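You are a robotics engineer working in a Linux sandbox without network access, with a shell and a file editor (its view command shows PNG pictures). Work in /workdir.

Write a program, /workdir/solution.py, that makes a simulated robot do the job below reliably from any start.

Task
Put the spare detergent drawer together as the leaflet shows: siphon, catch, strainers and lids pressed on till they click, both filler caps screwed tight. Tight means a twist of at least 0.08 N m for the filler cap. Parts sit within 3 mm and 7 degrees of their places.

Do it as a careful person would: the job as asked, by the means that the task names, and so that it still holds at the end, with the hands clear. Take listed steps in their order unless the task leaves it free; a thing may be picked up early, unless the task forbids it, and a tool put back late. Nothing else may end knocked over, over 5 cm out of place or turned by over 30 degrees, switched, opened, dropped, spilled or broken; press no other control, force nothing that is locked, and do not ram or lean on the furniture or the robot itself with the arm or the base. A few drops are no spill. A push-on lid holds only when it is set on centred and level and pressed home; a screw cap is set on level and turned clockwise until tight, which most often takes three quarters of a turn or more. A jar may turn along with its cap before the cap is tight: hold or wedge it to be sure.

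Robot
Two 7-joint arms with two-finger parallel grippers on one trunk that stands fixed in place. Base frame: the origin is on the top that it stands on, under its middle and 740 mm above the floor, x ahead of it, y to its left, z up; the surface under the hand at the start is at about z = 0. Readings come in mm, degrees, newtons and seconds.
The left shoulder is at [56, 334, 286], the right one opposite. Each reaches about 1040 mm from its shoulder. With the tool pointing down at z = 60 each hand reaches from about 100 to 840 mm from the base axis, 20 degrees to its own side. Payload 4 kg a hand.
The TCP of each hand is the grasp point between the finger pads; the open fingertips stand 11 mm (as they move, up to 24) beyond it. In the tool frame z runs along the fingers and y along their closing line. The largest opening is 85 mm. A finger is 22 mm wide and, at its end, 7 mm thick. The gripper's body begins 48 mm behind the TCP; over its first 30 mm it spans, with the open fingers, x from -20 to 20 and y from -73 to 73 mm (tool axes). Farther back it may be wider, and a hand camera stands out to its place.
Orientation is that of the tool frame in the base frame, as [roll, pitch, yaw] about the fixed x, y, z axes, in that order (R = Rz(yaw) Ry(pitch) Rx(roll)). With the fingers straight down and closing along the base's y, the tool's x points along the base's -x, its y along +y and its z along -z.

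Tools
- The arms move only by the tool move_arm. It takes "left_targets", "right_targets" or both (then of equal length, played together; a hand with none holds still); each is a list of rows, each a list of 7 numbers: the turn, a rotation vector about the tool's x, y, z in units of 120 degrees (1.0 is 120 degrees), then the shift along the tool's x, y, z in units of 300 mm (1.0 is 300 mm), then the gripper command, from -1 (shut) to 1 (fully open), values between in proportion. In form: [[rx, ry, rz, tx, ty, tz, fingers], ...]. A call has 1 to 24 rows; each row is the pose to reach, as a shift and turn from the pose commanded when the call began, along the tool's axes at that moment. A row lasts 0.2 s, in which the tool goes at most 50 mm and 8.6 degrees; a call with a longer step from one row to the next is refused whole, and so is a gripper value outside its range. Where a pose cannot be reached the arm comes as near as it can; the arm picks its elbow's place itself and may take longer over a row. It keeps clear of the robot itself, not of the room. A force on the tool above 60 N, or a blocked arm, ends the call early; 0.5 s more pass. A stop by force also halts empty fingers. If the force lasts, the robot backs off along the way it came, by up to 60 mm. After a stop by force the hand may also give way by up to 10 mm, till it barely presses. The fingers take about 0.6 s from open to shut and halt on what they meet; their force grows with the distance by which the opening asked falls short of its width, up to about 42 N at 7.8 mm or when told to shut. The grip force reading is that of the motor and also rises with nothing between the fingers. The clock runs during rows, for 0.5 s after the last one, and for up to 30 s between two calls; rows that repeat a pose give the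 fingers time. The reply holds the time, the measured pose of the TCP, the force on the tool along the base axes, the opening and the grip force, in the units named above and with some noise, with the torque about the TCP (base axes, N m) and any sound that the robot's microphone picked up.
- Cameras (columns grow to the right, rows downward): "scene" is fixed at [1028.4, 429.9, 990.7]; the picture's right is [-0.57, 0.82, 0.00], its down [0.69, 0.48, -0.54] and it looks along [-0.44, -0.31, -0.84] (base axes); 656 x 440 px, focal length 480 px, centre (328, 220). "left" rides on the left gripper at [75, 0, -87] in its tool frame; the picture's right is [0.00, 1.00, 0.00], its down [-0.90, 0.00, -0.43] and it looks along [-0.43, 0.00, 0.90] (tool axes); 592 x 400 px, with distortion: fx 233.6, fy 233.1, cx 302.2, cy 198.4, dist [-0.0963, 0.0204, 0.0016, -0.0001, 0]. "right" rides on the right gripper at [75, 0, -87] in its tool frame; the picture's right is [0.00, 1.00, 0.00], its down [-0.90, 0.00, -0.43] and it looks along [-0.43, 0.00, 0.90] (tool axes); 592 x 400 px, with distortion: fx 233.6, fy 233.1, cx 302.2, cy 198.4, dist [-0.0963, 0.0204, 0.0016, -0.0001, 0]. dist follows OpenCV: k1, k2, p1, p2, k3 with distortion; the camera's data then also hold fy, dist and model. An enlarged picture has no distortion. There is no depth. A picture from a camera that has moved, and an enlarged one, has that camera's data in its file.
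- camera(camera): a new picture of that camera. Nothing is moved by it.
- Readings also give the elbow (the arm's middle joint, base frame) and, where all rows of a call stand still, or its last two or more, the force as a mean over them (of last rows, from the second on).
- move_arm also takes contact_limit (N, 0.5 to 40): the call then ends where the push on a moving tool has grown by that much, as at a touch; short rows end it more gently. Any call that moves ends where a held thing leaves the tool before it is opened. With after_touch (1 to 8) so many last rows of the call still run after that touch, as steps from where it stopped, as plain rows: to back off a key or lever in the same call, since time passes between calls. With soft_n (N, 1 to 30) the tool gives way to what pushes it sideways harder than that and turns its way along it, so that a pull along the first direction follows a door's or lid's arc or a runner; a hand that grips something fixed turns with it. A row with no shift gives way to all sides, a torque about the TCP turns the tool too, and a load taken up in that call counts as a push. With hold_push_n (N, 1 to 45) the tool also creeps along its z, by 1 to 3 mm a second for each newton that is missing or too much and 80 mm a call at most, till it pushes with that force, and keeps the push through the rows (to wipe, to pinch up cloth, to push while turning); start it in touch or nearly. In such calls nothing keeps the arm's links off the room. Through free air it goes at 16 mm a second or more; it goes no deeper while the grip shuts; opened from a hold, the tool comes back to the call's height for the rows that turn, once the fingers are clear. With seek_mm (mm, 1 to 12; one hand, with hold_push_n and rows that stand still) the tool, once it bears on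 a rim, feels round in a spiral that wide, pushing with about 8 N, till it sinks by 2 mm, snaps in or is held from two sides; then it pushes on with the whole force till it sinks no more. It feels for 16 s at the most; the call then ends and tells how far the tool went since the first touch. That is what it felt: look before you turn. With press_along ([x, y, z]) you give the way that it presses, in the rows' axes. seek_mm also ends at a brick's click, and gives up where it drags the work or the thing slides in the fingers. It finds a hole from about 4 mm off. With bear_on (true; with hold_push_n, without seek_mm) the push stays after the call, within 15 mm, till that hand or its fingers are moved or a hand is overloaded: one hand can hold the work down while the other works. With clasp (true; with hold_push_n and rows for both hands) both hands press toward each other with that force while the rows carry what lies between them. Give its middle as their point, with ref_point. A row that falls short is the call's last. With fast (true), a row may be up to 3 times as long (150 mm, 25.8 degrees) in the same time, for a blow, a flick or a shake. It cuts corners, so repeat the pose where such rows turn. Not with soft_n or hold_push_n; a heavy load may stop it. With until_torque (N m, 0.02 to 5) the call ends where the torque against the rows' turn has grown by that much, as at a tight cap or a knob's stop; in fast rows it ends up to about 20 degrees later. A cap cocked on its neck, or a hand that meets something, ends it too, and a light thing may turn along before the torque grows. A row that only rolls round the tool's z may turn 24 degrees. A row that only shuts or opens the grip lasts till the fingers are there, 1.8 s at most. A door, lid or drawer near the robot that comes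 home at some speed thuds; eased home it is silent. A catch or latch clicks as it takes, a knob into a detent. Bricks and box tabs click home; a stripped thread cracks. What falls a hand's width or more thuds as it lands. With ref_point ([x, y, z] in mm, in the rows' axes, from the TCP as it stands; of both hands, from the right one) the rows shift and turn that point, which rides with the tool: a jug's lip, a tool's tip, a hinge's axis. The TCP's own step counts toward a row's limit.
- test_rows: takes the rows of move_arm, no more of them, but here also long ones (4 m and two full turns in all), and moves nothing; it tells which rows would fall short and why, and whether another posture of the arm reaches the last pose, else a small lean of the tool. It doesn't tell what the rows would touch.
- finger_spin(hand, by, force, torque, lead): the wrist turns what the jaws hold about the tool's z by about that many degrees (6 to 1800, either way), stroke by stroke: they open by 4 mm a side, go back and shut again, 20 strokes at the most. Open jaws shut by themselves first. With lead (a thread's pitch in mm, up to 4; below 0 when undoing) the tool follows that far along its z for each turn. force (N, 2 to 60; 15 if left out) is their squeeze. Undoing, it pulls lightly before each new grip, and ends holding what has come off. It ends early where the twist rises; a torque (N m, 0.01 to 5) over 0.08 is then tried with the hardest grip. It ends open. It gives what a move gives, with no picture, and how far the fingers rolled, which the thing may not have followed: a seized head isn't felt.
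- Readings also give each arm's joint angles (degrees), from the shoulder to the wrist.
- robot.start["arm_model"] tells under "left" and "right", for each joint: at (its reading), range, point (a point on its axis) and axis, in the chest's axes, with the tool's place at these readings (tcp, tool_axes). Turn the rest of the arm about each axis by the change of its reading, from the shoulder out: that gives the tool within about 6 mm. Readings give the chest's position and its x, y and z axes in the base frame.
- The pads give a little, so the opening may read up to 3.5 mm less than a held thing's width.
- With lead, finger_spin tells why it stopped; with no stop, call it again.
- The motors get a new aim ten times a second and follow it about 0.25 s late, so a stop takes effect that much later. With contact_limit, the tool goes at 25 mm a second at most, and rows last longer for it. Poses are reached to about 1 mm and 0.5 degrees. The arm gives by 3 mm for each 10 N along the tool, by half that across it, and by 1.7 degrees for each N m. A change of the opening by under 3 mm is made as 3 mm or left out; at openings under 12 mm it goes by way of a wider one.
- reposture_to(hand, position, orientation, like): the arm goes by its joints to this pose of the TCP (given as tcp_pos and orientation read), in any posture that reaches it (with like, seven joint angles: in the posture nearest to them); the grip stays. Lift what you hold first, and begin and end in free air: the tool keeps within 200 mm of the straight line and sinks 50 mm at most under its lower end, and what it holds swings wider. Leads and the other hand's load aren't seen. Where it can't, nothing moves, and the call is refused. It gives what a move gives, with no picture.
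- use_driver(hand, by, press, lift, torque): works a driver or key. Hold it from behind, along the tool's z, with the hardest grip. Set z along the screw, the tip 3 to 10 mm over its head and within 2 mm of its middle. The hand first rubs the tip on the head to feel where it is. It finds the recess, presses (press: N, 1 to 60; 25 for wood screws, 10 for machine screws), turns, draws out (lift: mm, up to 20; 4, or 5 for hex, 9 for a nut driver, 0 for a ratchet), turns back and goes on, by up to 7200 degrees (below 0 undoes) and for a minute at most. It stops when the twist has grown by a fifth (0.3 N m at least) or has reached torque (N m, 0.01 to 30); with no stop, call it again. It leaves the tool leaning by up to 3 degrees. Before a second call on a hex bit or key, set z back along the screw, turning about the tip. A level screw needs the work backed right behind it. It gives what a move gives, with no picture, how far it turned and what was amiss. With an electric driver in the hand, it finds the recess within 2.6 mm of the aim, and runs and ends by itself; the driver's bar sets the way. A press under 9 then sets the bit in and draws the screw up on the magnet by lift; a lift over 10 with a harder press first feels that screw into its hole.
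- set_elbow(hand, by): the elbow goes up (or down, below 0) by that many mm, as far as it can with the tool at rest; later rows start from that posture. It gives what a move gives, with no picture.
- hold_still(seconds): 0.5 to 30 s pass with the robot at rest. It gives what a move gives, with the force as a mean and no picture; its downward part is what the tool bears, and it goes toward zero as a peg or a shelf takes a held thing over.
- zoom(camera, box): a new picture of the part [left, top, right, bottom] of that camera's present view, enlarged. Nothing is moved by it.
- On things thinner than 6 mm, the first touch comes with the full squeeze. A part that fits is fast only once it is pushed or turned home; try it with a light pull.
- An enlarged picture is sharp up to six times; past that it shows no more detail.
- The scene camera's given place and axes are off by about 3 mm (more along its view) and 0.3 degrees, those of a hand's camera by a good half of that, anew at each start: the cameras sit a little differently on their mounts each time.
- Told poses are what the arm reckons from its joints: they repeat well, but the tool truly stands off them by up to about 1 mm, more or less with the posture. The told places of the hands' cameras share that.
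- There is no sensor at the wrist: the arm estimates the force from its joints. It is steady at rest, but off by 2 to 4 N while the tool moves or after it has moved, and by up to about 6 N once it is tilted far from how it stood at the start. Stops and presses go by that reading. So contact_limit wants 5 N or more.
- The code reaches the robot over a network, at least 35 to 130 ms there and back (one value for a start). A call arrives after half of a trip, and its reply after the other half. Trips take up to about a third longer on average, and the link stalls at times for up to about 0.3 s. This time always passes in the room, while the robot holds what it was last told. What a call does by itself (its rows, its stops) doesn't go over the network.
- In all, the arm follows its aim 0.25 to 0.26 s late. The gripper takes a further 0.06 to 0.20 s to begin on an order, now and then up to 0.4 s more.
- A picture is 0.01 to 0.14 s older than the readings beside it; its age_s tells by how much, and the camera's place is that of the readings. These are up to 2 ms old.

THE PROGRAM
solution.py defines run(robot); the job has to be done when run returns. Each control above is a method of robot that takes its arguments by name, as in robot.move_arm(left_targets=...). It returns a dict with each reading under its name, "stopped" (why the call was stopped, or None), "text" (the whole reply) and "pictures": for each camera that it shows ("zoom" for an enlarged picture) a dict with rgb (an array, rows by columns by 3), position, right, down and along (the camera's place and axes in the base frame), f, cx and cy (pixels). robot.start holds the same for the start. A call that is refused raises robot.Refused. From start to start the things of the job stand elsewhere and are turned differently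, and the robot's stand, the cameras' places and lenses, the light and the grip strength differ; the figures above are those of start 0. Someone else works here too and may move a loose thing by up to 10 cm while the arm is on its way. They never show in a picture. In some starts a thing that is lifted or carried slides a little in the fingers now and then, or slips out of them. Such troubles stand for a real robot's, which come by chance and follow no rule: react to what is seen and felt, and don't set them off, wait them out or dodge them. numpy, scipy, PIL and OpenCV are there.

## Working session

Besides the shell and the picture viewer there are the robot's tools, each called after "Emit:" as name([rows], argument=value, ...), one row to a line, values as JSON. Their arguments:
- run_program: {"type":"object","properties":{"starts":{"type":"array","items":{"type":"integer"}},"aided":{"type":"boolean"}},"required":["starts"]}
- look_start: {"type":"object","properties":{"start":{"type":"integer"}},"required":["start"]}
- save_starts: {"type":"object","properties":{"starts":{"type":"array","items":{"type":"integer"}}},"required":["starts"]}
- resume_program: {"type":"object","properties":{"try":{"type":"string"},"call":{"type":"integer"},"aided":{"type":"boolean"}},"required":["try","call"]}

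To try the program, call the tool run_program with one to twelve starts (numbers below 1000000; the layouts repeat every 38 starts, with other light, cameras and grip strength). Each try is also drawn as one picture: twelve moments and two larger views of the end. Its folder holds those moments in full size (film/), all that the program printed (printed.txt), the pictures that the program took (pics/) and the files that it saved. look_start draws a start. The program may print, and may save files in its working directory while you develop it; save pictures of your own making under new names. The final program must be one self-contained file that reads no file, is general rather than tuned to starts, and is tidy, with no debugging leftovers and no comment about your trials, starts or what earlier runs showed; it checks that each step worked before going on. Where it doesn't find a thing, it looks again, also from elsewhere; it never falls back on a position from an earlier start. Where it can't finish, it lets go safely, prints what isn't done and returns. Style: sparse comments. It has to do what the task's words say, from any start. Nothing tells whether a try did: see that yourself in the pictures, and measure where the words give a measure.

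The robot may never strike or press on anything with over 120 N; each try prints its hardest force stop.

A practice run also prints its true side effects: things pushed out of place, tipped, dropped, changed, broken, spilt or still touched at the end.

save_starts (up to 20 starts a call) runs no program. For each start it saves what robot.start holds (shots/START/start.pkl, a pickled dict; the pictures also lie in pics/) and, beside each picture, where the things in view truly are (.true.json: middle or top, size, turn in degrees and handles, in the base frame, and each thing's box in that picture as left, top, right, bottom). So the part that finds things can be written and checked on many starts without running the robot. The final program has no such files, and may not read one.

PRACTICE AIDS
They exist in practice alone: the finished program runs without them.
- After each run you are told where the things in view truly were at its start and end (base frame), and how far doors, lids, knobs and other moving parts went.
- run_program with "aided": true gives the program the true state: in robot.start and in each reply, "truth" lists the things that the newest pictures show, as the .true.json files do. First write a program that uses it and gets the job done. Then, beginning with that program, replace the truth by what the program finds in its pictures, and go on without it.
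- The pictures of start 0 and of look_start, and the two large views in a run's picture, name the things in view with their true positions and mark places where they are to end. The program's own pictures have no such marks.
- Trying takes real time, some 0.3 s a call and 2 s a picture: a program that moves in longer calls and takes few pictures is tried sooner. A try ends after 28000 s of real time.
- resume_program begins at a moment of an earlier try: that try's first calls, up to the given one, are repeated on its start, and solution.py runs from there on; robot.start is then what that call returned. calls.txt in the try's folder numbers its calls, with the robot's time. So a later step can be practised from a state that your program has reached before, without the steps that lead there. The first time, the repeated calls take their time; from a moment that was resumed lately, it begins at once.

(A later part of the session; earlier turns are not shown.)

```bash
cd /workdir && ls src dev && wc -l src/*.py && diff -rq src /tmp/src_069
```

```text
dev:
base0.py
build.py
cases.py
crops.py
e1.py
e10.py
e11.py
e12.py
e13.py
e14.py
e15.py
e16.py
e17.py
e18.py
e19.py
e2.py
e20.py
e21.py
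e22.py
e23.py
e24.py
e25.py
e26.py
e27.py
e28.py
e3.py
e4.py
e5.py
e6.py
e7.py
e8.py
e9.py
epi.py
fails.py
fake.py
fast.py
fuzz.py
head.py
large.py
lib.py
off.py
replay.py
rescan.py
rescore.py
rests.py
setup.py
shot.py
showcase.py
spy.py
sub.py
truth.py
why.py

src:
a_geometry.py
b_parts.py
c_vision.py
d_arm.py
e_hand.py
f_plan.py
g_search.py
h_sight.py
i_job.py
   241 src/a_geometry.py
   336 src/b_parts.py
   188 src/c_vision.py
    87 src/d_arm.py
   156 src/e_hand.py
   397 src/f_plan.py
   139 src/g_search.py
   410 src/h_sight.py
   540 src/i_job.py
  2494 total
Files src/b_parts.py and /tmp/src_069/b_parts.py differ
Files src/e_hand.py and /tmp/src_069/e_hand.py differ
Files src/f_plan.py and /tmp/src_069/f_plan.py differ
Files src/g_search.py and /tmp/src_069/g_search.py differ
Files src/h_sight.py and /tmp/src_069/h_sight.py differ
Files src/i_job.py and /tmp/src_069/i_job.py differ
```

```bash
cd /workdir && cat src/i_job.py
```

```text
# ---------------------------------------------------------------- the job

class Job(Sight):
    def close_on(self, hand, part, width, sure=Z):
        """Grip a part whose place is known best along the tool's direction sure."""
        hand.grip(0)
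        if not width - 4 < hand.opening < width + 2.5:
            closed = hand.opening
            hand.grip(max(closed, width) + 2 * PLAY)
            raise Trouble(f'the fingers closed to {closed:.0f} mm on the {part.name}')
        part.put(part.T, hand)
        hand.load, hand.held_width = part, hand.opening
        part.gripped, part.sure, part.trust, part.mishaps = part.local, unit(sure * (1, 0, 1)), 1.0, 0

    def let_go(self, hand, base=None):
        part, hand.load = hand.load, None
        if part.base is hand:
            part.put(part.T, base)
        hand.grip(hand.opening + 2 * PLAY)

    def free_height(self, hand, tool, top):
        """How far above a tool pose the hand and its load are still well clear of everything."""
        heights = np.arange(0, top, 3.0)
        boxes = hand.boxes().at(raised(np.tile(tool, (len(heights), 1, 1)), heights))
        near = (boxes.gap(self.room.obstacles()) < 6) | (lowest(boxes) < 10)
        return heights[near].max(initial=0) + 3

    def take(self, part, leg):
        """Pick a part up; if it lies otherwise than planned for, only note how it lies."""
        take, i = leg.take, leg.index
        hand, width, rise = take.hand, take.grasps.widths[i], take.rise[i]
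        planned = part.T @ take.turn[i]

        def lying():
            turns = part.T @ part.kind.symmetries
            return turns[angle_between(turns, planned).argmin()]

        def tool(height=0.0):
            return raised(lying() @ take.grasps.poses[i], height)

        self.travel(hand, tool(rise), take.q[i], tool())
        hand.grip(width + 2 * PLAY)
        for again in (False, True):  # twice if the looks from above and from close by disagree
            if part.base is None and part is not self.tray:
                self.scan(hand, hand.look(), [part])
            if not part.known or not hand.is_at(tool(rise), 10):
                return
            hand.move(tool(rise))
            height = self.free_height(hand, tool(), rise)
            hand.approach(tool(height))
            found = self.identify(part, [hand.look(around(part.shape, part.T, 12))], part.T, 0.6)
            if found.worth < 0.15 and found.score < self.SHARP:
                raise Trouble(f'the {part.name} is no longer where it was')
            stayed = np.linalg.norm(apply(found.T, part.shape.middle) - part.middle) < 2.5
            if again or stayed and (part.kind.is_small or found.worth > 0.75 * part.worth):
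                break
            hand.move(tool(rise))
        part.put(found.T)
        if not hand.is_at(tool(height), 15):
            return self.rise(hand)
        hand.approach(tool(height))
        if gripper_boxes(width).at(tool()).gap(self.room.obstacles(part))[0] < -0.5:
            hand.grip(width + 2 * LEAST_PLAY)
        part.glimpses = []
        hand.move(tool(), contact_limit=12)
        self.close_on(hand, part, width, hand.T[2, :3])
        self.lift(hand, part)
        self.check_load(hand)

    def lift(self, hand, part):
        """Lift a gripped part; if the tray or tank that it lies in comes along, set both down and tilt it free."""
        start, middle, boxes = hand.aim, part.middle, part.shape.boxes.at(part.T)
        beneath = (t for t in self.vessels() if not t.carried and t.distance(middle) < 20)
        vessel = next((t for t in beneath if boxes.gap(t.shape.boxes.at(t.T))[0] < 2), None)
        for tilt in (18, -18, 0):
            self.rise(hand)
            if vessel is None or self.has_stayed(vessel, hand):
                return
            hand.feel(shifted(hand.aim, (middle - part.middle)[2] * Z), 10, contact_limit=10)
            hand.feel(twisted(start, np.r_[2 * Z, np.radians(tilt) * vessel.T[:3, 1]], middle), contact_limit=15)
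        self.let_go(hand)
        raise Trouble(f'the {part.name} is jammed in the {vessel.name}')

    def in_the_way(self, part):
        """A loose part that stands close to another one and is easy to take, if there is any."""
        for other in self.parts:
            if other is not part and other.known and other.base is None and other.gripped is None:
                boxes = other.shape.boxes.at(other.T)
                close = boxes.gap(part.shape.boxes.at(part.T), 60.0)[0] < 10 + 0.6 * boxes.beyond(Z[None])[0, 0]
                if close and not Planner(self.room, other).is_cramped():
                    return other
        return None

    def easier_place(self, part, planner):
        """The twist that takes a part that is hemmed in or far off to where a hand can take it, or else that way."""
        obstacles, choices, random = self.room.obstacles(part), [], np.random.default_rng(planner.failures)
        now, rolls = part.shape.boxes.at(part.T).gap(obstacles)[0], part.kind.turns > 4 and abs(part.T[2, 2]) < 0.5
        for bearing, by, swing in itertools.product(range(0, 360, 20), (14, 28, 50), range(-40, 41, 20)):
            twist = np.r_[by * turn(Z, bearing) @ X, np.radians(swing) * Z]
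            poses = np.array([twisted(part.T, share * twist, part.middle) for share in (0.3, 0.65, 1)])
            way = part.shape.boxes.at(poses)
            gaps = np.minimum(way.gap(obstacles, 30.0), self.room.wall_gap(way))
            far = min(np.linalg.norm(part.middle + twist[:3] - hand.arm.shoulder) for hand in self.hands)
            rolls_off = rolls and np.linalg.norm(np.cross(twist[:3], part.T[:3, 2])) > 15
            if gaps.min() > min(now, 0) - 1 and not rolls_off:
                whim = random.uniform(0, 3 * planner.failures)
                choices.append((0.1 * by + 0.1 * abs(swing) - gaps[-1] + 0.5 * max(far - 850, 0) + whim, twist))
        if not choices:
            raise Trouble(f'the {part.name} is wedged in')
        twists = [twist for _, twist in sorted(choices, key=lambda choice: choice[0])]
        good = (twist for twist in twists[:50:2] if planner.can_take(twisted(part.T, twist, part.middle)))
        return next(good, twists[0])

    def drag(self, part, planner):
        """Drag a part that neither hand can take, with the shut fingertips on top of it."""
        middle, T, twist = part.middle, part.T, self.easier_place(part, planner)
        top = middle + (part.shape.boxes.at(T).beyond(Z[None])[0, 0] - middle[2]) * Z
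        tools = [pose(turn(Z, yaw) @ turn(Y, 180 + lean), top + 4 * Z)
                 @ pose(p=(11 * np.sign(lean), 0, abs(lean) / 8 - fingertip(0)))
                 for yaw in range(0, 360, 20) for lean in (0, -25, 25, -45, 45, 58)]
        touches = Grasps((inverse(T) @ tool, 0, 0.0) for tool in tools)
        offers = [Offers(self.room, hand, part, T, touches, 0.1) for hand in self.hands if hand.load is None]
        offer = min(offers, key=lambda offer: offer.cost.min())
        if not feasible([offer]):
            part.forget()
            raise Trouble(f'neither hand can get at the {part.name}')
        hand, i = offer.hand, offer.cost.argmin()
        tool = T @ offer.turn[i] @ touches.poses[i]

        def has_moved(slack):
            self.scan(hand, hand.look(), [part])
            return not part.known or np.abs(part.middle - middle).max() > slack or abs(part.T[2, 2] - T[2, 2]) > 0.15

        self.travel(hand, shifted(tool, offer.rise[i] * Z), offer.q[i], tool)
        hand.grip(0)
        part.tumbled = True
        if not has_moved(4):
            part.glimpses = []
            hand.approach(shifted(tool, 8 * Z))
            hand.feel(shifted(tool, (middle[2] - top[2] - 8) * Z), 2, contact_limit=6)
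            hand.feel(twisted(hand.aim, twist, middle), 4, hold_push_n=8, press_along=(-hand.T[2, :3]).tolist())
            self.rise(hand)
            if not has_moved(2):
                raise Trouble(f'the {part.name} does not budge')

    def hand_over(self, part, meeting):
        first, second = part.base, part.base.other

        def tool(distance):
            return part.T @ meeting.grasp @ pose(p=-distance * Z)

        self.travel(first, meeting.giving, meeting.first)
        self.check_load(first)
        self.travel(second, tool(70), meeting.second, meeting=True)
        second.grip(meeting.width + 2 * PLAY)
        start = second.aim
        try:
            for distance in (70, 28):
                if distance < 70:
                    second.approach(tool(distance))
                views = [second.look(around(part.shape, part.T, 8))]
                found = self.measure(part, views, spread(1.2, 0.7))
                if found.score < 0.35:
                    raise Trouble(f'the {second.name} hand does not see the {part.name}')
                self.note_hold(part, found, views)
            second.move(tool(0), contact_limit=10)
            self.close_on(second, part, meeting.width)
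        except Trouble:
            second.feel(start, 20)
            raise
        self.let_go(first)
        first.move(first.aim @ pose(p=-70 * Z), 20)
        self.check_load(second)

    def set_down(self, part, leg):
        hand, give = part.base, leg.give

        def tool(height=0.0):
            return raised(leg.target @ give.turn[0] @ inverse(part.local), height)

        self.travel(hand, tool(give.rise[0]), give.q[0], tool())
        hand.approach(tool(self.free_height(hand, tool(), give.rise[0]) + 10))
        hand.feel(tool(-4), 3, contact_limit=6)
        self.let_go(hand)
        part.put(leg.target)
        part.tumbled &= part is not self.tray
        self.rise(hand)

    def feel_in(self, hand, part, tool):
        """Dip the part at likely spots round its reckoned seat until it gets past the rim."""
        seat, ahead = part.home[:3, :3], hand.T[:3, 0] * (1, 1, 0)
        random = np.random.default_rng(0)
        guesses = random.normal(size=(900, 2)) * 0.7 + random.normal(size=(900, 1)) * 0.8 * (unit(ahead) @ seat)[:2]
        guesses = np.r_[[[0, 0]], guesses[:700], np.clip(2.2 * guesses[700:], -4.5, 4.5)]
        chances = np.ones(len(guesses))
        nearness = np.exp(-(((guesses[:, None] - guesses) / part.play) ** 2).sum(-1) / 2)
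        for height in (part.offset[2], part.entry + 2.5) if part.berth else ():
            hand.move(shifted(tool(height), -part.berth * seat[:, 1]), 6, contact_limit=18)
        for attempt in range(20):
            spot = seat[:, :2] @ guesses[(nearness @ chances).argmax() if attempt else 0]
            hand.move(shifted(tool(part.entry + 2.5), spot), 6, **({} if attempt else {'contact_limit': 18}))
            hand.feel(shifted(tool(part.entry - 4), spot), 1.2, contact_limit=6)
            if part.offset[2] < part.entry - (2 if part.joint == 'screw' else 3):
                return
            chances *= 1 - 0.95 * np.exp(-(((guesses - part.offset[:2]) / part.play) ** 4).sum(-1))
        raise Trouble(f'the {part.name} does not go into its place')

    def press(self, hand, clicks):
        """Push harder and harder until there is a click, making up for the arm's giving way sideways."""
        start, rest = hand.T[:3, 3], hand.force
        inward = (hand.arm.shoulder - start) * (1, 1, 0) / 750
        aside, per_newton = np.zeros(3), 0.2 * inward * (inward @ inward)
        for force in (12, 20, 28, 36, 45):
            if hand.clicks > clicks:
                break
            hand.push(force, aside=force * per_newton - aside)
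            aside = force * per_newton
            per_newton = (aside + ((hand.force - rest) / 6 + start - hand.T[:3, 3]) * (1, 1, 0)) / force
        if hand.clicks <= clicks:
            hand.feel(shifted(hand.aim, -2.5 * Z), 0.5, 3)
        hand.push(8, 4, aside=-0.75 * aside)
        return hand.clicks > clicks

    def press_on_top(self, hand, part, clicks):
        """Press a part that stands in its seat with the shut fingertips."""
        top = apply(part.home, part.shape.high * Z)
        self.rise(hand, top[2] + 20)
        hand.grip(0)
        tip = apply(hand.T, (-9 * np.clip(4 * hand.T[2, 0], -1, 1), 0, fingertip(0)))
        over = shifted(hand.T, top - tip)
        hand.approach(shifted(over, 10 * Z))
        hand.feel(shifted(over, -4 * Z), 2, contact_limit=6)
        return self.press(hand, clicks)

    def has_popped(self):
        """Whether a joint has been heard to pop open and not to click again."""
        return sum(hand.clicks for hand in self.hands) < sum(part.fast and part.joint == 'click' for part in self.parts)

    def is_tight(self, hand, cap):
        """Grip the cap, pin the drawer to the table through it and feel whether the cap resists turning."""
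        hand.grip(0)
        if abs(hand.opening - hand.held_width) > 3:
            hand.grip(hand.held_width + 2 * PLAY)
            cap.forget()
            raise Trouble(f'the {cap.name} has come off its neck')
        hand.push(15, 5)
        start = hand.moment[2]
        for _ in range(6):
            hand.push(15, 3, 2)
            if hand.moment[2] - start > 0.35:
                break
        tight = hand.moment[2] - start > 0.35
        hand.push(1, 4)
        hand.grip(hand.held_width + 2 * PLAY)
        return tight

    def centre_on(self, hand, cap):
        """Set the open fingers upright round the cap, their tips just above the lid."""
        hand.grip(hand.held_width + 2 * PLAY)
        self.check_drawer(hand, cap)
        upright = aligned(hand.T[:3, 2], -Z) @ hand.T[:3, :3]
        hand.feel(pose(upright, cap.home[:3, 3] + (fingertip(hand.held_width) + 2.5) * Z), 4, contact_limit=8)

    def press_lid(self, hand, cap):
        """Press a lid home again, with a fingertip on either side of its cap."""
        hand.grip(hand.held_width + PLAY)
        hand.feel(shifted(hand.aim, -10 * Z), 2, contact_limit=6)
        self.press(hand, hand.clicks)
        hand.feel(shifted(hand.aim, 5 * Z))
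        self.centre_on(hand, cap)

    def screw(self, hand, cap):
        self.let_go(hand, cap.parent)
        self.centre_on(hand, cap)
        for _ in range(10):
            reply = hand.call('finger_spin', hand=hand.name, by=180, torque=0.06, lead=3)
            self.centre_on(hand, cap)
            tight = reply['stopped'] and self.is_tight(hand, cap)
            if self.has_popped():
                self.press_lid(hand, cap)
            if tight:
                return
        raise Trouble(f'the {cap.name} does not get tight')

    def insert(self, part, give):
        """Put a held part in its place; if things stand otherwise than planned for, only note how."""
        hand, rise = part.base, give.rise[0]

        def tool(height=0.0):
            return shifted(part.home @ give.turn[0], height * Z) @ inverse(part.local)

        if part.joint == 'screw':
            sweep = hand.boxes().at(tool() @ part.kind.symmetries[::2]).flat()
            if sweep.gap(self.room.other_arm(hand, 20))[0] < 0:
                self.make_way(hand.other, sweep)
        self.travel(hand, tool(rise), give.q[0], tool())
        for close in (False, True):
            if close:
                hand.move(tool(rise))
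                hand.approach(tool(self.free_height(hand, tool(), rise)))
            before = tool()
            self.check_load(hand)
            self.check_drawer(hand, part)
            if np.linalg.norm((tool() - before)[:3, 3]) > 12 or angle_between(tool(), before) > 8:
                return self.rise(hand)
        clicks = hand.clicks
        self.feel_in(hand, part, tool)
        hand.feel(shifted(hand.aim, -(part.offset[2] + 1) * Z), 4, contact_limit=8)
        if part.joint == 'screw':
            self.screw(hand, part)
        elif part.joint == 'click':
            self.press(hand, clicks)
            self.let_go(hand, part.parent)
            part.put(part.home, part.parent)
            if hand.clicks <= clicks and not self.press_on_top(hand, part, clicks):
                raise Trouble(f'the {part.name} does not click')
        else:
            if part.offset[2] > 2:
                hand.push(12)
                hand.push(1, 5)
            if part.offset[2] > 3.5:
                raise Trouble(f'the {part.name} sticks on its way in')
            self.let_go(hand, part.parent)
        part.put(part.home, part.parent)
        part.fast, part.tumbled = True, False
        self.rise(hand, 130)
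        if part.joint == 'click' and self.has_popped():
            self.press_on_top(hand, part, hand.clicks)
            self.rise(hand, 130)
        self.check_drawer(hand, part)
        if part.joint == 'loose':
            views = [hand.look(around(part.shape, part.T, 10))]
            if self.measure(part, views, spread((0.7, 0.7, 2), 1)).score < 0.2:
                part.forget()
                raise Trouble(f'the {part.name} has not stayed in its place')

    def better_place(self, waiting, failures):
        """A pose near the drawer's own at which the hands can reach the seats of some parts."""
        tray, now = self.tray, self.tray.T
        built, drawer = self.built()
        seats = apply(inverse(now), [apply(part.home, part.shape.middle) for part in waiting])
        shoulders = np.array([hand.arm.shoulder for hand in self.hands])
        obstacles, choices = self.room.obstacles(*built), []
        for bearing, by, swing in itertools.product(range(0, 360, 20), (20, 40, 65, 90), range(-27, 28, 9)):
            twist = np.r_[by * turn(Z, bearing) @ X, np.radians(swing) * Z]
            way = np.array([twisted(now, share * twist, now[:3, 3]) for share in (0.35, 0.7, 1)])
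            radii = np.linalg.norm((apply(way[-1], seats)[:, None] - shoulders)[..., :2], axis=-1)
            room = np.minimum(radii - 245, 715 - radii).max(1).min()
            if drawer.boxes.at(way).gap(obstacles).min() > 2:
                choices.append((0.15 * by + 0.2 * abs(swing) - min(room, 13), way[-1]))
        for _, T in sorted(choices, key=lambda choice: choice[0])[:40]:
            tray.put(T)
            good = all(Planner(self.room, part, failures).can_seat(8) for part in waiting)
            tray.put(now)
            if good:
                return T
        raise Trouble(f'the place of the {waiting[0].name} is out of reach')

    def slide_drawer(self, failures):
        """Slide the drawer a little by its flap, away from the arm that it stands too close to."""
        flap = self.parts[0]
        target = self.better_place([part for part in self.parts if not part.fast], failures)
        if not flap.fast:
            return self.put_aside(self.tray, target)
        take = min(Planner(self.room, flap).at_rest(flap.T), key=lambda offer: offer.cost.min())
        hand, i = take.hand, take.cost.argmin()
        if not np.isfinite(take.cost[i]):
            raise Trouble('the drawer cannot be slid')

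        def tool(height=0.0):
            return shifted(flap.T @ take.turn[i] @ take.grasps.poses[i], height * Z)

        self.travel(hand, tool(take.rise[i]), take.q[i], tool())
        hand.grip(take.grasps.widths[i] + 2 * PLAY)
        self.check_drawer(hand, flap)
        hand.move(tool(take.rise[i]))
        hand.move(tool(), contact_limit=12)
        hand.grip(0)
        self.tray.put(target)
        hand.feel(tool(), 3, contact_limit=20)
        hand.grip(take.grasps.widths[i] + 2 * PLAY)
        self.rise(hand, 130)
        self.check_drawer(hand, flap)

    def vessels_near(self, point):
        """The tanks and the tray that a small part may have fallen into from a point, the likeliest first."""
        vessels = [t for t in self.vessels() if t.T[2, 2] > 0.9 and t.distance(point) < 60]
        return sorted(vessels, key=lambda t: t.distance(point) + 20 * (t is self.tray))

    def recover(self, part):
        """After a step has gone wrong: see who still holds what, and get the hands clear."""
        part.mishaps += 1
        if part.gripped is not None and not part.known:
            part.gripped, part.looks, part.hideouts = None, 0, self.vessels_near(part.last_seen)
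        if part.tumbled and part.base is None and part.mishaps % 4 == 0:
            part.forget()
        for hand in self.hands:
            with contextlib.suppress(Trouble):
                if hand.load:
                    hand.feel(hand.aim, stay=3)
            with contextlib.suppress(Trouble):
                self.rise(hand)

    def find_again(self, part, failures=0):
        part.tumbled, views = True, []
        centre, radius = (self.tray.middle, 450) if part.last_seen is None else (part.last_seen, 130)
        self.search([part], centre * (1, 1, 0), radius + 50 * failures, (200, 330), views)
        if part is self.tray:
            self.check_ends(views)

    def persist(self, part, step, done):
        """Repeat a step with a part until something is done, in other ways where it fails."""
        failures = 0
        for count in range(40):
            if done():
                return
            try:
                if not self.tray.known:
                    self.find_again(self.tray, failures)
                if not part.known and part.looks > 15 and part.hideouts and part.is_pourable:
                    self.get_out(part, part.hideouts[0])
                    continue
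                if not part.known:
                    self.find_again(part, failures)
                step(part, Planner(self.room, part, failures + count // 8))
            except Trouble:
                failures += 1
                if failures > 12 or part.looks > 90:
                    raise
                self.recover(part)
        raise Trouble(f'the {part.name} does not get to its place')

    def follow(self, part, leg):
        if not part.carried:
            self.take(part, leg)
        elif leg.meeting:
            self.hand_over(part, leg.meeting)
        elif leg.target is not None:
            self.set_down(part, leg)
        else:
            self.insert(part, leg.give)

    def toward_seat(self, part, planner):
        if not part.carried and self.tray.tumbled:
            self.put_aside(self.tray, self.tray.stood)
        elif not part.carried and not planner.can_seat():
            self.slide_drawer(planner.failures)
        elif planner.is_cramped() and not self.vessel_round(part, part.T) and (other := self.in_the_way(part)):
            self.put_aside(other)
        elif planner.can_take():
            self.follow(part, planner.next_leg(part.carried and part.mishaps > 1))
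        elif part.is_pourable and (vessel := self.vessel_round(part, part.T)):
            self.get_out(part, vessel)
        else:
            self.drag(part, planner)

    def put_aside(self, part, place=None):
        """Set a thing down on the table, near a given place if there is room."""
        def toward_table(_, planner):
            if not planner.can_take():
                return self.drag(part, planner)
            self.follow(part, place is not None and planner.carry_near(place) or planner.next_leg(by_table=True))

        part.fast, part.gripped = False, part.gripped if part.carried else None
        self.persist(part, toward_table, lambda: part.gripped is not None and part.known and not part.carried)

    def get_out(self, part, vessel):
        """Get a part out of a tank or the tray that it has fallen into."""
        for thing in self.parts:
            if thing.base is vessel and thing.joint == 'loose':
                self.put_aside(thing)
        seated, stood = vessel.fast, vessel.T

        def empty(_, planner):
            self.pour(vessel, *planner.pouring(stood))

        if part.known:
            part.put(part.T, vessel)
        part.looks, part.hideouts = 0, [other for other in part.hideouts if other is not vessel]
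        vessel.fast, vessel.content = False, part
        with contextlib.suppress(Trouble):
            self.persist(vessel, empty, lambda: vessel.content is None)
            if not seated:
                self.find_again(part)
                if not Planner(self.room, vessel).carry_near(stood):
                    self.put_aside(part)
        if part.base is vessel:
            part.forget()
        if vessel.carried and not seated:
            self.put_aside(vessel, stood)

    def pour(self, vessel, leg, tools, spot):
        if not vessel.carried:
            return self.take(vessel, leg)
        hand = vessel.base
        self.travel(hand, tools[0], leg.give.q[0], tools[-1])
        for tool in tools[1:]:
            hand.approach(tool)
        for height in (15, 0, 15, 0, 15, 0):
            hand.move(shifted(tools[-1], height * Z))
        hand.move(shifted(tools[-1], 30 * Z), 3)
        vessel.content.forget()
        vessel.content.last_seen, vessel.content = spot, None
        self.rise(hand)

    def next_part(self):
        return next((part for part in self.parts if not part.fast), None)

    def assemble(self):
        """Bring the parts to their places in the leaflet's order, also those that had to come out again."""
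        for _ in range(3 * len(self.parts)):
            if part := self.next_part():
                self.persist(part, self.toward_seat, lambda: self.next_part() is not part)

    def withdraw(self):
        """Set down what is still held and get the hands clear."""
        for hand in self.hands:
            with contextlib.suppress(Trouble):
                leg = hand.load and self.tray.known and Planner(self.room, hand.load).next_leg(by_table=True)
                if leg and leg.target is not None:
                    self.set_down(hand.load, leg)
            with contextlib.suppress(Trouble):
                if hand.load:
                    hand.feel(shifted(hand.aim, -lowest(hand.boxes().at(hand.T))[0] * Z), contact_limit=6)
                    self.let_go(hand)
                self.rise(hand, 180)


def run(robot):
    job = Job(robot)
    try:
        job.survey()
        job.assemble()
    except Exception as trouble:
        print(f'Stopped: {trouble}.')
    job.withdraw()
    undone = [part.name for part in job.parts if not part.fast] + ['a joint that popped open'] * job.has_popped()
    print('Not done: ' + ', '.join(undone) + '.' if undone else 'The drawer is put together.')
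```

```bash
cd /workdir && cat src/f_plan.py
```

```text
# ---------------------------------------------------------------- free space and routes

TRAVEL = 98.0  # height that clears every part
OVERHEAD = Boxes(*zip(block(3000, (-150, 2000), (810, 1500)).box))
SWIVELS = np.array([-50.0, -30, -15, 0, 15, 30, 50])


def lowest(boxes):
    return -boxes.beyond(-Z[None])[:, 0]


def raised(tools, height):
    """Tool poses lifted by a height, on a way that is square to the fingers' closing line."""
    up = Z - tools[..., :3, 1] * tools[..., 2:3, 1]
    return shifted(tools, np.asarray(height)[..., None] * up / up[..., 2:])


class Room:
    """What is known to stand in the way."""

    def __init__(self, hands, leaflet, tray, things):
        self.hands, self.leaflet, self.tray, self.things = hands, leaflet, tray, things
        self.clutter, self.table = [], [hand.arm.shoulder[:2] for hand in hands]
        lean = turn(Y, -13.8)
        mast = [block((-118, 68), 58, (78, 102)), block((-230, -50), 160, (720, 920)),
                Solid(block(38, 38, (0, 680)).points @ lean.T + (-12, 0, 95), axes=lean)]
        self.mast = Shape(mast + [lathe([(110, 0), (110, 80)])], step=200)
        self.fixtures = Boxes(*zip(*(solid.box for solid in mast))) + balls([(0, 0, z) for z in (10, 35, 60)], 53)
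        for hand in hands:
            column = [np.r_[hand.arm.shoulder[:2], z] for z in range(10, 240, 30)]
            self.fixtures += balls(column + [hand.arm.shoulder], [50] * len(column) + [70])
        self.floor_plan = np.empty((0, 2))
        for hand in hands:
            self.widen(hand.arm.shoulder[None], 110)
            self.widen(hand.body(hand.q).poses[0, :, :3, 3], 75)

    def widen(self, points, radius):
        """Walls lie outside the convex outline of all that stands in the room."""
        discs = (points[:, None, :2] + circle(2 * radius, 0, sides=12)[:, :2]).reshape(-1, 2)
        hull = ConvexHull(np.r_[self.floor_plan, discs])
        self.floor_plan = hull.points[hull.vertices]
        self.outward, self.extent = np.c_[hull.equations[:, :2], np.zeros(len(hull.equations))], -hull.equations[:, 2]

    def take_in(self, thing):
        """A thing that lies on the table shows that there is table, and room round it."""
        if thing is self.leaflet:
            self.widen(apply(thing.T, thing.shape.corners), 1)
        elif thing.tumbled:
            back = self.leaflet.T[:3, 1]  # it may have rolled right up to the wall there
            excess = max(thing.middle @ back + 90 - (self.floor_plan @ back[:2]).max(), 0)
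            if thing.trust > SURE:
                self.widen(thing.middle[None] - excess * back, 90)
        else:
            self.widen(thing.middle[None], 90 if thing.last_seen is not None else 130)
            self.table.append(thing.middle[:2])

    def wall_gap(self, boxes, bold=True):
        """The gap to that outline; if bold, it lies farther out on the side from which the leaflet is read."""
        leeway = 130 * (1 - self.outward @ self.leaflet.T[:3, 1]) if bold and self.leaflet.known else 0
        return (self.extent + leeway - boxes.beyond(self.outward)).min(1)

    def tall(self):
        """The robot's own trunk, the leaflet, and the room above it, where a shelf may hang on the wall."""
        if not self.leaflet.known:
            return self.fixtures + OVERHEAD.at(pose(p=-1000 * Y))
        return self.fixtures + (self.leaflet.shape.boxes.at(np.eye(4), 6) + OVERHEAD).at(self.leaflet.T)

    def obstacles(self, *without, clutter=True):
        standing = [t for t in self.things if t.known and t not in without and not t.carried]
        return sum([t.shape.boxes.at(t.T) for t in standing] + self.clutter * clutter, self.tall())

    def screens(self, without=()):
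        """The shapes and poses of what may hide a thing from a camera."""
        known = [t for t in self.things + [self.leaflet] if t.known and t not in without]
        return [(t.shape, t.T) for t in known] + [(self.mast, np.eye(4))]

    def gap(self, hand, q, fixed):
        body = hand.body(q)
        return np.minimum.reduce([body.gap(fixed), self.wall_gap(body) + 15, lowest(body) - 70])

    def other_arm(self, hand, margin):
        body = hand.other.body(hand.other.q)
        return Boxes(body.poses[0], body.half, body.margin + margin)

    def postures(self, hand, tools, ends=None):
        """Cost and joint angles of the best posture for each tool pose, from which its end can be reached."""
        arm, count = hand.arm, len(tools)
        swivel = np.tile(SWIVELS, count)
        cost, q = 0.012 * np.abs(swivel), None
        for T in (tools,) if ends is None else (ends, tools):
            last, q = q, arm.postures(np.repeat(T, len(SWIVELS), 0), swivel)
            room = np.minimum(arm.room(q), np.minimum(q[:, 3], np.abs(q[:, 5])) - 6)
            cost += np.where(room < 4, np.inf, 0.004 * np.maximum(22 - room, 0) ** 2)
            cost[np.abs(q - (q if last is None else last))[:, 3:].max(1) > 60] = np.inf
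            live = np.flatnonzero(np.isfinite(cost))
            if len(live):
                links = arm.links(q[live])[0]
                gap = np.minimum.reduce([links.gap(self.tall()), self.wall_gap(links), lowest(links) - 80])
                cost[live] += np.where(gap < 0, np.inf, 0.03 * np.maximum(15 - gap, 0) ** 2)
                cost[live] -= 0.03 * np.minimum(self.wall_gap(links, False), 0)
            gap = gripper_boxes(40).at(T).gap(self.fixtures, 30.0)
            risk = np.where(gap < (-3 if T is tools else -20), np.inf, 0.012 * (30 - gap) ** 2)
            for missed in hand.missed:
                apart = np.linalg.norm(T[:, :3, 3] - missed[:3, 3], axis=1) / 70 + angle_between(T, missed) / 40
                risk += 8 * np.exp(-apart ** 2)
            cost += np.repeat(risk, len(SWIVELS))
        cost += 0.004 * np.abs(q - hand.q).max(1)
        best = cost.reshape(count, -1).argmin(1) + len(SWIVELS) * np.arange(count)
        return cost[best], q[best]

    def route(self, hand, goal):
        """Postures to pass through on the way to the goal, or None: a lazy search over via points."""
        arm, fixed = hand.arm, self.obstacles() + self.other_arm(hand, 15)
        ends = np.array([hand.q, goal])
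        end_gaps, end_tools = self.gap(hand, ends, fixed), arm.forward(ends)[2]
        if end_gaps[1] < -3:
            return None
        random = np.random.default_rng(0)
        raised = [arm.follow(ends, shifted(end_tools, height * Z), 6)[0] for height in (60, 150, 280)]
        between = ends[0] + random.uniform(size=(150, 1)) * (ends[1] - ends[0])
        between += random.normal(size=(150, 7)) * (20, 15, 15, 20, 20, 20, 15) - (0, 10, 0, 15, 0, 0, 0)
        vias = np.vstack(raised + [ends * (1, 0, 1, 0.8, 1, 1, 1), between])
        nodes = np.r_[ends, vias[(arm.room(vias) > 5) & (self.gap(hand, vias, fixed) > 14)][:45]]
        lengths = np.abs(nodes[:, None] - nodes).max(-1) + 20
        checked = set()

        def is_clear(a, b):
            path = nodes[a] + np.linspace(0, 1, int(lengths[a, b] / 1.5))[:, None] * (nodes[b] - nodes[a])
            away = np.linalg.norm(arm.forward(path)[2][:, None, :3, 3] - end_tools[:, :3, 3], axis=-1)
            return (self.gap(hand, path, fixed) > np.minimum(14, (end_gaps - 2 + 0.15 * away).min(1))).all()

        while len(checked) < 200:
            before, chain = dijkstra(lengths, indices=0, return_predecessors=True)[1], [1]
            if before[1] < 0:
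                break
            while chain[0]:
                chain.insert(0, before[chain[0]])
            for a, b in zip(chain, chain[1:]):
                if (a, b) not in checked:
                    checked.add((a, b))
                    if not is_clear(a, b):
                        lengths[a, b] = lengths[b, a] = 0
                        break
            else:
                return nodes[chain[1:]]
        return None

    def refuges(self, hand, avoid):
        """High postures of a hand, on its own side, that keep well away from some boxes; the nearest first."""
        random = np.random.default_rng(0)
        upright = random.uniform((-170, -20, 0, 20, 0, 50, 0), (170, 20, 0, 100, 0, 100, 0), (1500, 7))
        q = hand.q + random.uniform(size=upright.shape) ** 0.7 * (upright - hand.q) * (1, 1, 1, 1, 1, 1, 0)
        q = np.clip(q, hand.arm.limits[:, 0] + 12, hand.arm.limits[:, 1] - 12)
        q = q[(self.gap(hand, q, self.tall()) > 14) & (lowest(hand.body(q)) > 200)]
        gap = hand.body(q).gap(avoid, 120.0)
        side = hand.arm.forward(q)[2][:, 1, 3] * np.sign(hand.arm.shoulder[1])
        cost = np.abs(q - hand.q).max(1) - 1.2 * gap + 6 * np.maximum(25 - gap, 0) + 0.5 * np.maximum(120 - side, 0)
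        return q[np.argsort(cost)]


# ---------------------------------------------------------------- choosing grasps

def cheapest(costs, count):
    order = np.argsort(costs)[:count]
    return order[np.isfinite(costs[order])]


def feasible(offers, limit=np.inf):
    return any((offer.cost < limit).any() for offer in offers)


class Offers:
    """For each grasp of a thing at a pose: what it costs a hand, over all symmetric turns of the thing."""

    def __init__(self, room, hand, thing, T, grasps, tilt_cost=0.025, most_tilt=61, squeeze=0.0):
        turns = T @ thing.kind.symmetries
        tools = turns[:, None] @ grasps.poses
        tilt = np.degrees(np.arccos(np.clip(-tools[..., 2, 2], -1, 1)))
        cost, rise = np.where(tilt < most_tilt, tilt_cost * tilt, np.inf), np.zeros(tilt.shape)
        obstacles, slack = room.obstacles(thing), 0 if grasps is thing.kind.grasps else 2.5
        foot = lowest(thing.shape.boxes.at(turns)).max()
        for width in np.unique(grasps.widths):
            live = np.nonzero(np.isfinite(cost) & (grasps.widths == width))
            if len(live[0]):
                gripper = gripper_boxes(width).at(tools[live])
                low = lowest(gripper)
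                gap = np.minimum(gripper.gap(obstacles), room.wall_gap(gripper) + 4 * slack)
                narrow = 1.5 * np.exp(-gap.clip(-3) / 2.5) + 8 * (gap < -slack)
                cost[live] += np.where(np.minimum(gap + squeeze, low - 0.2) < -slack, np.inf, narrow)
                rise[live] = TRAVEL - np.minimum(low, foot)
        live, self.q = np.nonzero(np.isfinite(cost)), np.zeros(cost.shape + (7,))
        if len(live[0]):
            extra, self.q[live] = room.postures(hand, raised(tools[live], rise[live]), tools[live])
            cost[live] += extra
        best = cost.argmin(0), np.arange(len(grasps.poses))
        self.hand, self.grasps, self.cost = hand, grasps, cost[best]
        self.turn, self.rise, self.q = thing.kind.symmetries[best[0]], rise[best], self.q[best]


class Leg:
    """The next stretch of a part's way: which hand and grasp, and where it goes from there."""

    def __init__(self, cost, take, index, give=None, target=None, meeting=None):
        self.cost, self.take, self.index, self.give = cost, take, index, give
        self.target, self.meeting = target, meeting


def best_leg(legs):
    return min((leg for leg in legs if leg and np.isfinite(leg.cost)), key=lambda leg: leg.cost, default=None)


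class Planner:
    """Finds a way to a part's seat: straight, by way of the other hand, or by way of the table."""

    HANDOVER, RELAY, DEAD_END = 7.0, 12.0, 100.0

    def __init__(self, room, part, failures=0):
        self.room, self.part, self.failures = room, part, failures
        # random extra costs, so that other grasps are tried after a failure
        self.whims = np.random.default_rng(failures).uniform(0, min(failures, 4) * 1.5, len(part.kind.grasps.costs))
        self.seats = {hand: self.at_seat(hand, part.kind.grasps) for hand in room.hands}

    def takes(self):
        part = self.part
        return self.in_hand(part.base) if part.carried else self.at_rest(part.T, PLAY - LEAST_PLAY)

    def can_seat(self, awkward=15):
        """Whether a hand reaches the seat; an awkward reach counts only at every other attempt."""
        return feasible(self.seats.values(), np.inf if self.failures % 2 else awkward)

    def can_take(self, T=None):
        """Whether a hand can take the part, here or at a pose; awkward grasps are given up if they keep failing."""
        limit = 25 if self.failures > 3 and self.failures % 2 == 0 else np.inf
        return feasible(self.takes if T is None else self.at_rest(T), limit)

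    def is_cramped(self):
        return not feasible(self.takes, 12)

    def at_seat(self, hand, grasps):
        most_tilt = 10 if self.part.joint == 'screw' else 55
        return Offers(self.room, hand, self.part, self.part.home, grasps, 0.08, most_tilt)

    def at_rest(self, T, squeeze=0.0):
        room, part = self.room, self.part
        offers = [Offers(room, hand, part, T, part.kind.grasps, squeeze=squeeze) for hand in room.hands]
        for offer in offers:
            offer.cost += offer.grasps.costs + self.whims + (0 if offer.hand.load in (None, part) else np.inf)
        return offers

    def in_hand(self, hand):
        """The grasp that a hand truly has, as an offer."""
        grasps = Grasps([(inverse(self.part.local), int(round(hand.opening)), 0.0)])
        return [types.SimpleNamespace(hand=hand, grasps=grasps, cost=np.zeros(1))]

    def next_leg(self, by_table=False):
        tray = self.room.tray
        best = None if self.part is tray or tray.carried else self.onward(self.takes, True)
        least = min(take.cost.min() for take in self.takes)
        if by_table:
            best = best_leg(self.relays(True)) or best
        elif best is None or best.cost > least + self.RELAY + 8:
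            best = best_leg([best, *self.relays()])
        if best is None or best.cost > self.DEAD_END:
            best = best_leg([best, *self.relays(True)])
        if best is None:
            raise Trouble(f'there is no way to bring the {self.part.name} to its place')
        return best

    def onward(self, takes, with_meeting):
        """The best leg that goes straight to the seat or into the other hand."""
        legs = []
        for take in takes:
            own = take.grasps is not self.part.kind.grasps
            give = self.at_seat(take.hand, take.grasps) if own else self.seats[take.hand]
            cost = take.cost + give.cost + 0.5 * take.grasps.costs
            legs.append(Leg(cost.min(), take, cost.argmin(), give))
        best = best_leg(legs)
        pairs = sorted((pair for take in takes for pair in self.pairs(take)), key=lambda pair: pair[0])
        for cost, take, index, grasp, width in pairs[:10]:
            if best and cost >= best.cost:
                break
            meeting = self.meeting(take, index, grasp, width) if with_meeting else True
            if meeting:
                return Leg(cost, take, index, meeting=meeting)
        return best

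    def pairs(self, take):
        """Grasps for the two hands that leave each other room and do not quite face each other."""
        seat, turns = self.seats[take.hand.other], self.part.kind.symmetries
        turns = turns[::max(1, len(turns) // 4)] if len(take.cost) > 1 else turns
        second = seat.cost + 1.5 * seat.grasps.costs + self.whims
        best = cheapest(second, 24)
        for width in np.unique(seat.grasps.widths[best]):
            rows = best[seat.grasps.widths[best] == width]
            grasps = (turns @ seat.grasps.poses[rows, None]).reshape(-1, 4, 4)
            for i in cheapest(take.cost, 24):
                own = take.grasps.poses[i]
                gap = gripper_boxes(width).at(grasps).gap(gripper_boxes(take.grasps.widths[i]).at(own))
                facing = np.degrees(np.arccos(np.clip(grasps[:, :3, 2] @ own[:3, 2], -1, 1)))
                cost = np.repeat(second[rows], len(turns)) + 3 * np.exp(-gap / 4) + 0.1 * np.maximum(facing - 125, 0)
                for k in np.flatnonzero((gap > 1.5) & (facing < 153)):
                    yield self.HANDOVER + take.cost[i] + cost[k], take, i, grasps[k], width

    def meeting(self, take, index, grasp, width):
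        """Postures in which the second hand can come to its grasp on the part that the first one holds."""
        room, first, second = self.room, take.hand, take.hand.other
        own = take.grasps.poses[index]
        turns = Rotation.random(2500, random_state=0).as_matrix()
        turns = turns[((turns @ own[:3, 2])[:, 2] < -0.1) & ((turns @ grasp[:3, 2])[:, 2] < -0.1)]
        if not len(turns):
            return None
        held = np.tile(np.eye(4), (len(turns), 1, 1))
        held[:, :3, :3] = turns
        held[:, :3, 3] = np.random.default_rng(0).uniform((170, -180, 150), (460, 180, 300), (len(turns), 3))
        giving, taking = held @ own, held @ grasp
        cost_a, qa = room.postures(first, giving, giving @ pose(p=-70 * Z))
        cost_b, qb = room.postures(second, taking @ pose(p=-70 * Z), taking)
        cost, obstacles = cost_a + cost_b + 0.01 * held[:, 2, 3], room.obstacles(self.part)
        for k in cheapest(cost, 60):
            a = gripper_boxes(take.grasps.widths[index]).at(giving[k]) + self.part.shape.boxes.at(held[k])
            b = gripper_boxes(width).at(taking[k])
            links_a, links_b = first.arm.links(qa[k])[0], second.arm.links(qb[k])[0]
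            apart = min(links_b.gap(Boxes(links_a.poses[0], links_a.half, links_a.margin) + a), links_a.gap(b))
            if min(apart, (a + b).gap(obstacles), lowest(a + b) - 85, room.wall_gap(a + b)) > 15:
                return types.SimpleNamespace(giving=giving[k], first=qa[k], second=qb[k], grasp=grasp, width=width)
        return None

    def free_spots(self, obstacles, radius, count):
        """Roomy spots on the table that both hands reach."""
        room = self.room
        footprint = Delaunay(np.array(room.table))
        spots = np.array(list(itertools.product(range(120, 640, 20), range(-440, 441, 20), [0])), float)
        spots = spots[footprint.find_simplex(spots[:, :2]) >= 0]
        space = balls(spots[:, None] + 20 * Z, 0).gap(obstacles, 150.0) - radius
        far = np.max([np.linalg.norm(spots - hand.arm.shoulder * (1, 1, 0), axis=1) for hand in room.hands], 0)
        worth = np.minimum(space, 70) - 0.4 * np.maximum(far - 480, 0)
        worth[space <= -0.5 * radius] = -np.inf
        for _ in range(count):
            spot = spots[worth.argmax()]
            worth[np.linalg.norm(spots - spot, axis=1) < 110] = -np.inf
            yield spot

    def has_room(self, T, gap=12):
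        return self.part.shape.boxes.at(T).gap(self.room.obstacles(self.part)).min() > gap

    def carry(self, T, most_tilt=61):
        """The best leg that takes the part to a pose."""
        legs = []
        for take in self.takes:
            give = Offers(self.room, take.hand, self.part, T, take.grasps, most_tilt=most_tilt)
            cost = take.cost + give.cost + self.RELAY
            legs.append(Leg(cost.min(), take, cost.argmin(), give, T))
        return best_leg(legs)

    def carry_near(self, T):
        """A leg that takes the part to a pose or, for want of room, close to it; None if there is none."""
        places = (shifted(T, step) for step in sorted(table_grid(10, (-60, 61), (-60, 61)), key=np.linalg.norm))
        legs = (self.carry(place) for place in places if self.has_room(place, 2))
        return next(itertools.islice(filter(None, legs), 3 * self.failures, None), None)

    def relays(self, any_way=False):
        """Legs that set the part down on a free spot from which it is easier to go on."""
        part, kind, tray = self.part, self.part.kind, self.room.tray
        obstacles = self.room.obstacles(part)
        if part is not tray:
            obstacles += tray.shape.boxes.at(tray.stood)
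        lying = min(kind.rests, key=lambda rest: np.abs(rest[2, :3] @ kind.symmetries[:, :3, :3]
                                                        - part.T[2, :3]).sum(1).min())
        rests = [lying] + [rest for rest in kind.rests if rest is not lying and (rest[2, 2] > 0.99 or any_way)]
        for spot, rest in itertools.product(self.free_spots(obstacles, part.shape.reach, 3), rests):
            for yaw in range(0, 360 // kind.turns if rest[2, 2] > 0.99 else 360, 60):
                T = pose(turn(Z, yaw), spot) @ rest
                if self.has_room(T) and (leg := self.carry(T)):
                    onward = self.onward(self.at_rest(T), False)
                    leg.cost += onward.cost if onward else self.DEAD_END
                    yield leg

    def pouring(self, stood):
        """A leg to a free spot, the tool poses that tip a vessel over one end there, and the spot."""
        room, shape = self.room, self.part.shape
        spots = np.roll(list(self.free_spots(room.obstacles() + shape.boxes.at(stood), 60, 8)), -self.failures, 0)
        for low, spot, pitch, end in itertools.product((30, 75), spots, (140, 125), (shape.low[1], shape.high[1])):
            tipping = np.array([pose(turn(X, np.sign(end) * (less - pitch)), height * Z)
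                                for less, height in ((60, TRAVEL + 60), (60, low + 20), (30, low + 10), (0, low))])
            ways = [pose(turn(Z, yaw), spot) @ tipping @ pose(p=(0, -end, -shape.high[2])) for yaw in range(0, 360, 20)]
            legs = [(self.carry(way[-1], 86), way) for way in ways if self.has_room(way)]
            for leg, way in sorted((pair for pair in legs if pair[0]), key=lambda pair: pair[0].cost):
                give, i = leg.give, leg.index
                tools = way @ give.turn[i] @ give.grasps.poses[i]
                q, reached = give.hand.arm.follow(np.tile(give.q[i], (len(way), 1)), tools, 8)
                body = give.hand.arm.links(q)[0] + gripper_boxes(give.grasps.widths[i]).at(tools)
                if reached.all() and np.minimum(body.gap(room.obstacles(self.part)), room.wall_gap(body)).min() > 8:
                    return leg, tools, spot
        raise Trouble(f'the {self.part.name} cannot be emptied')
```

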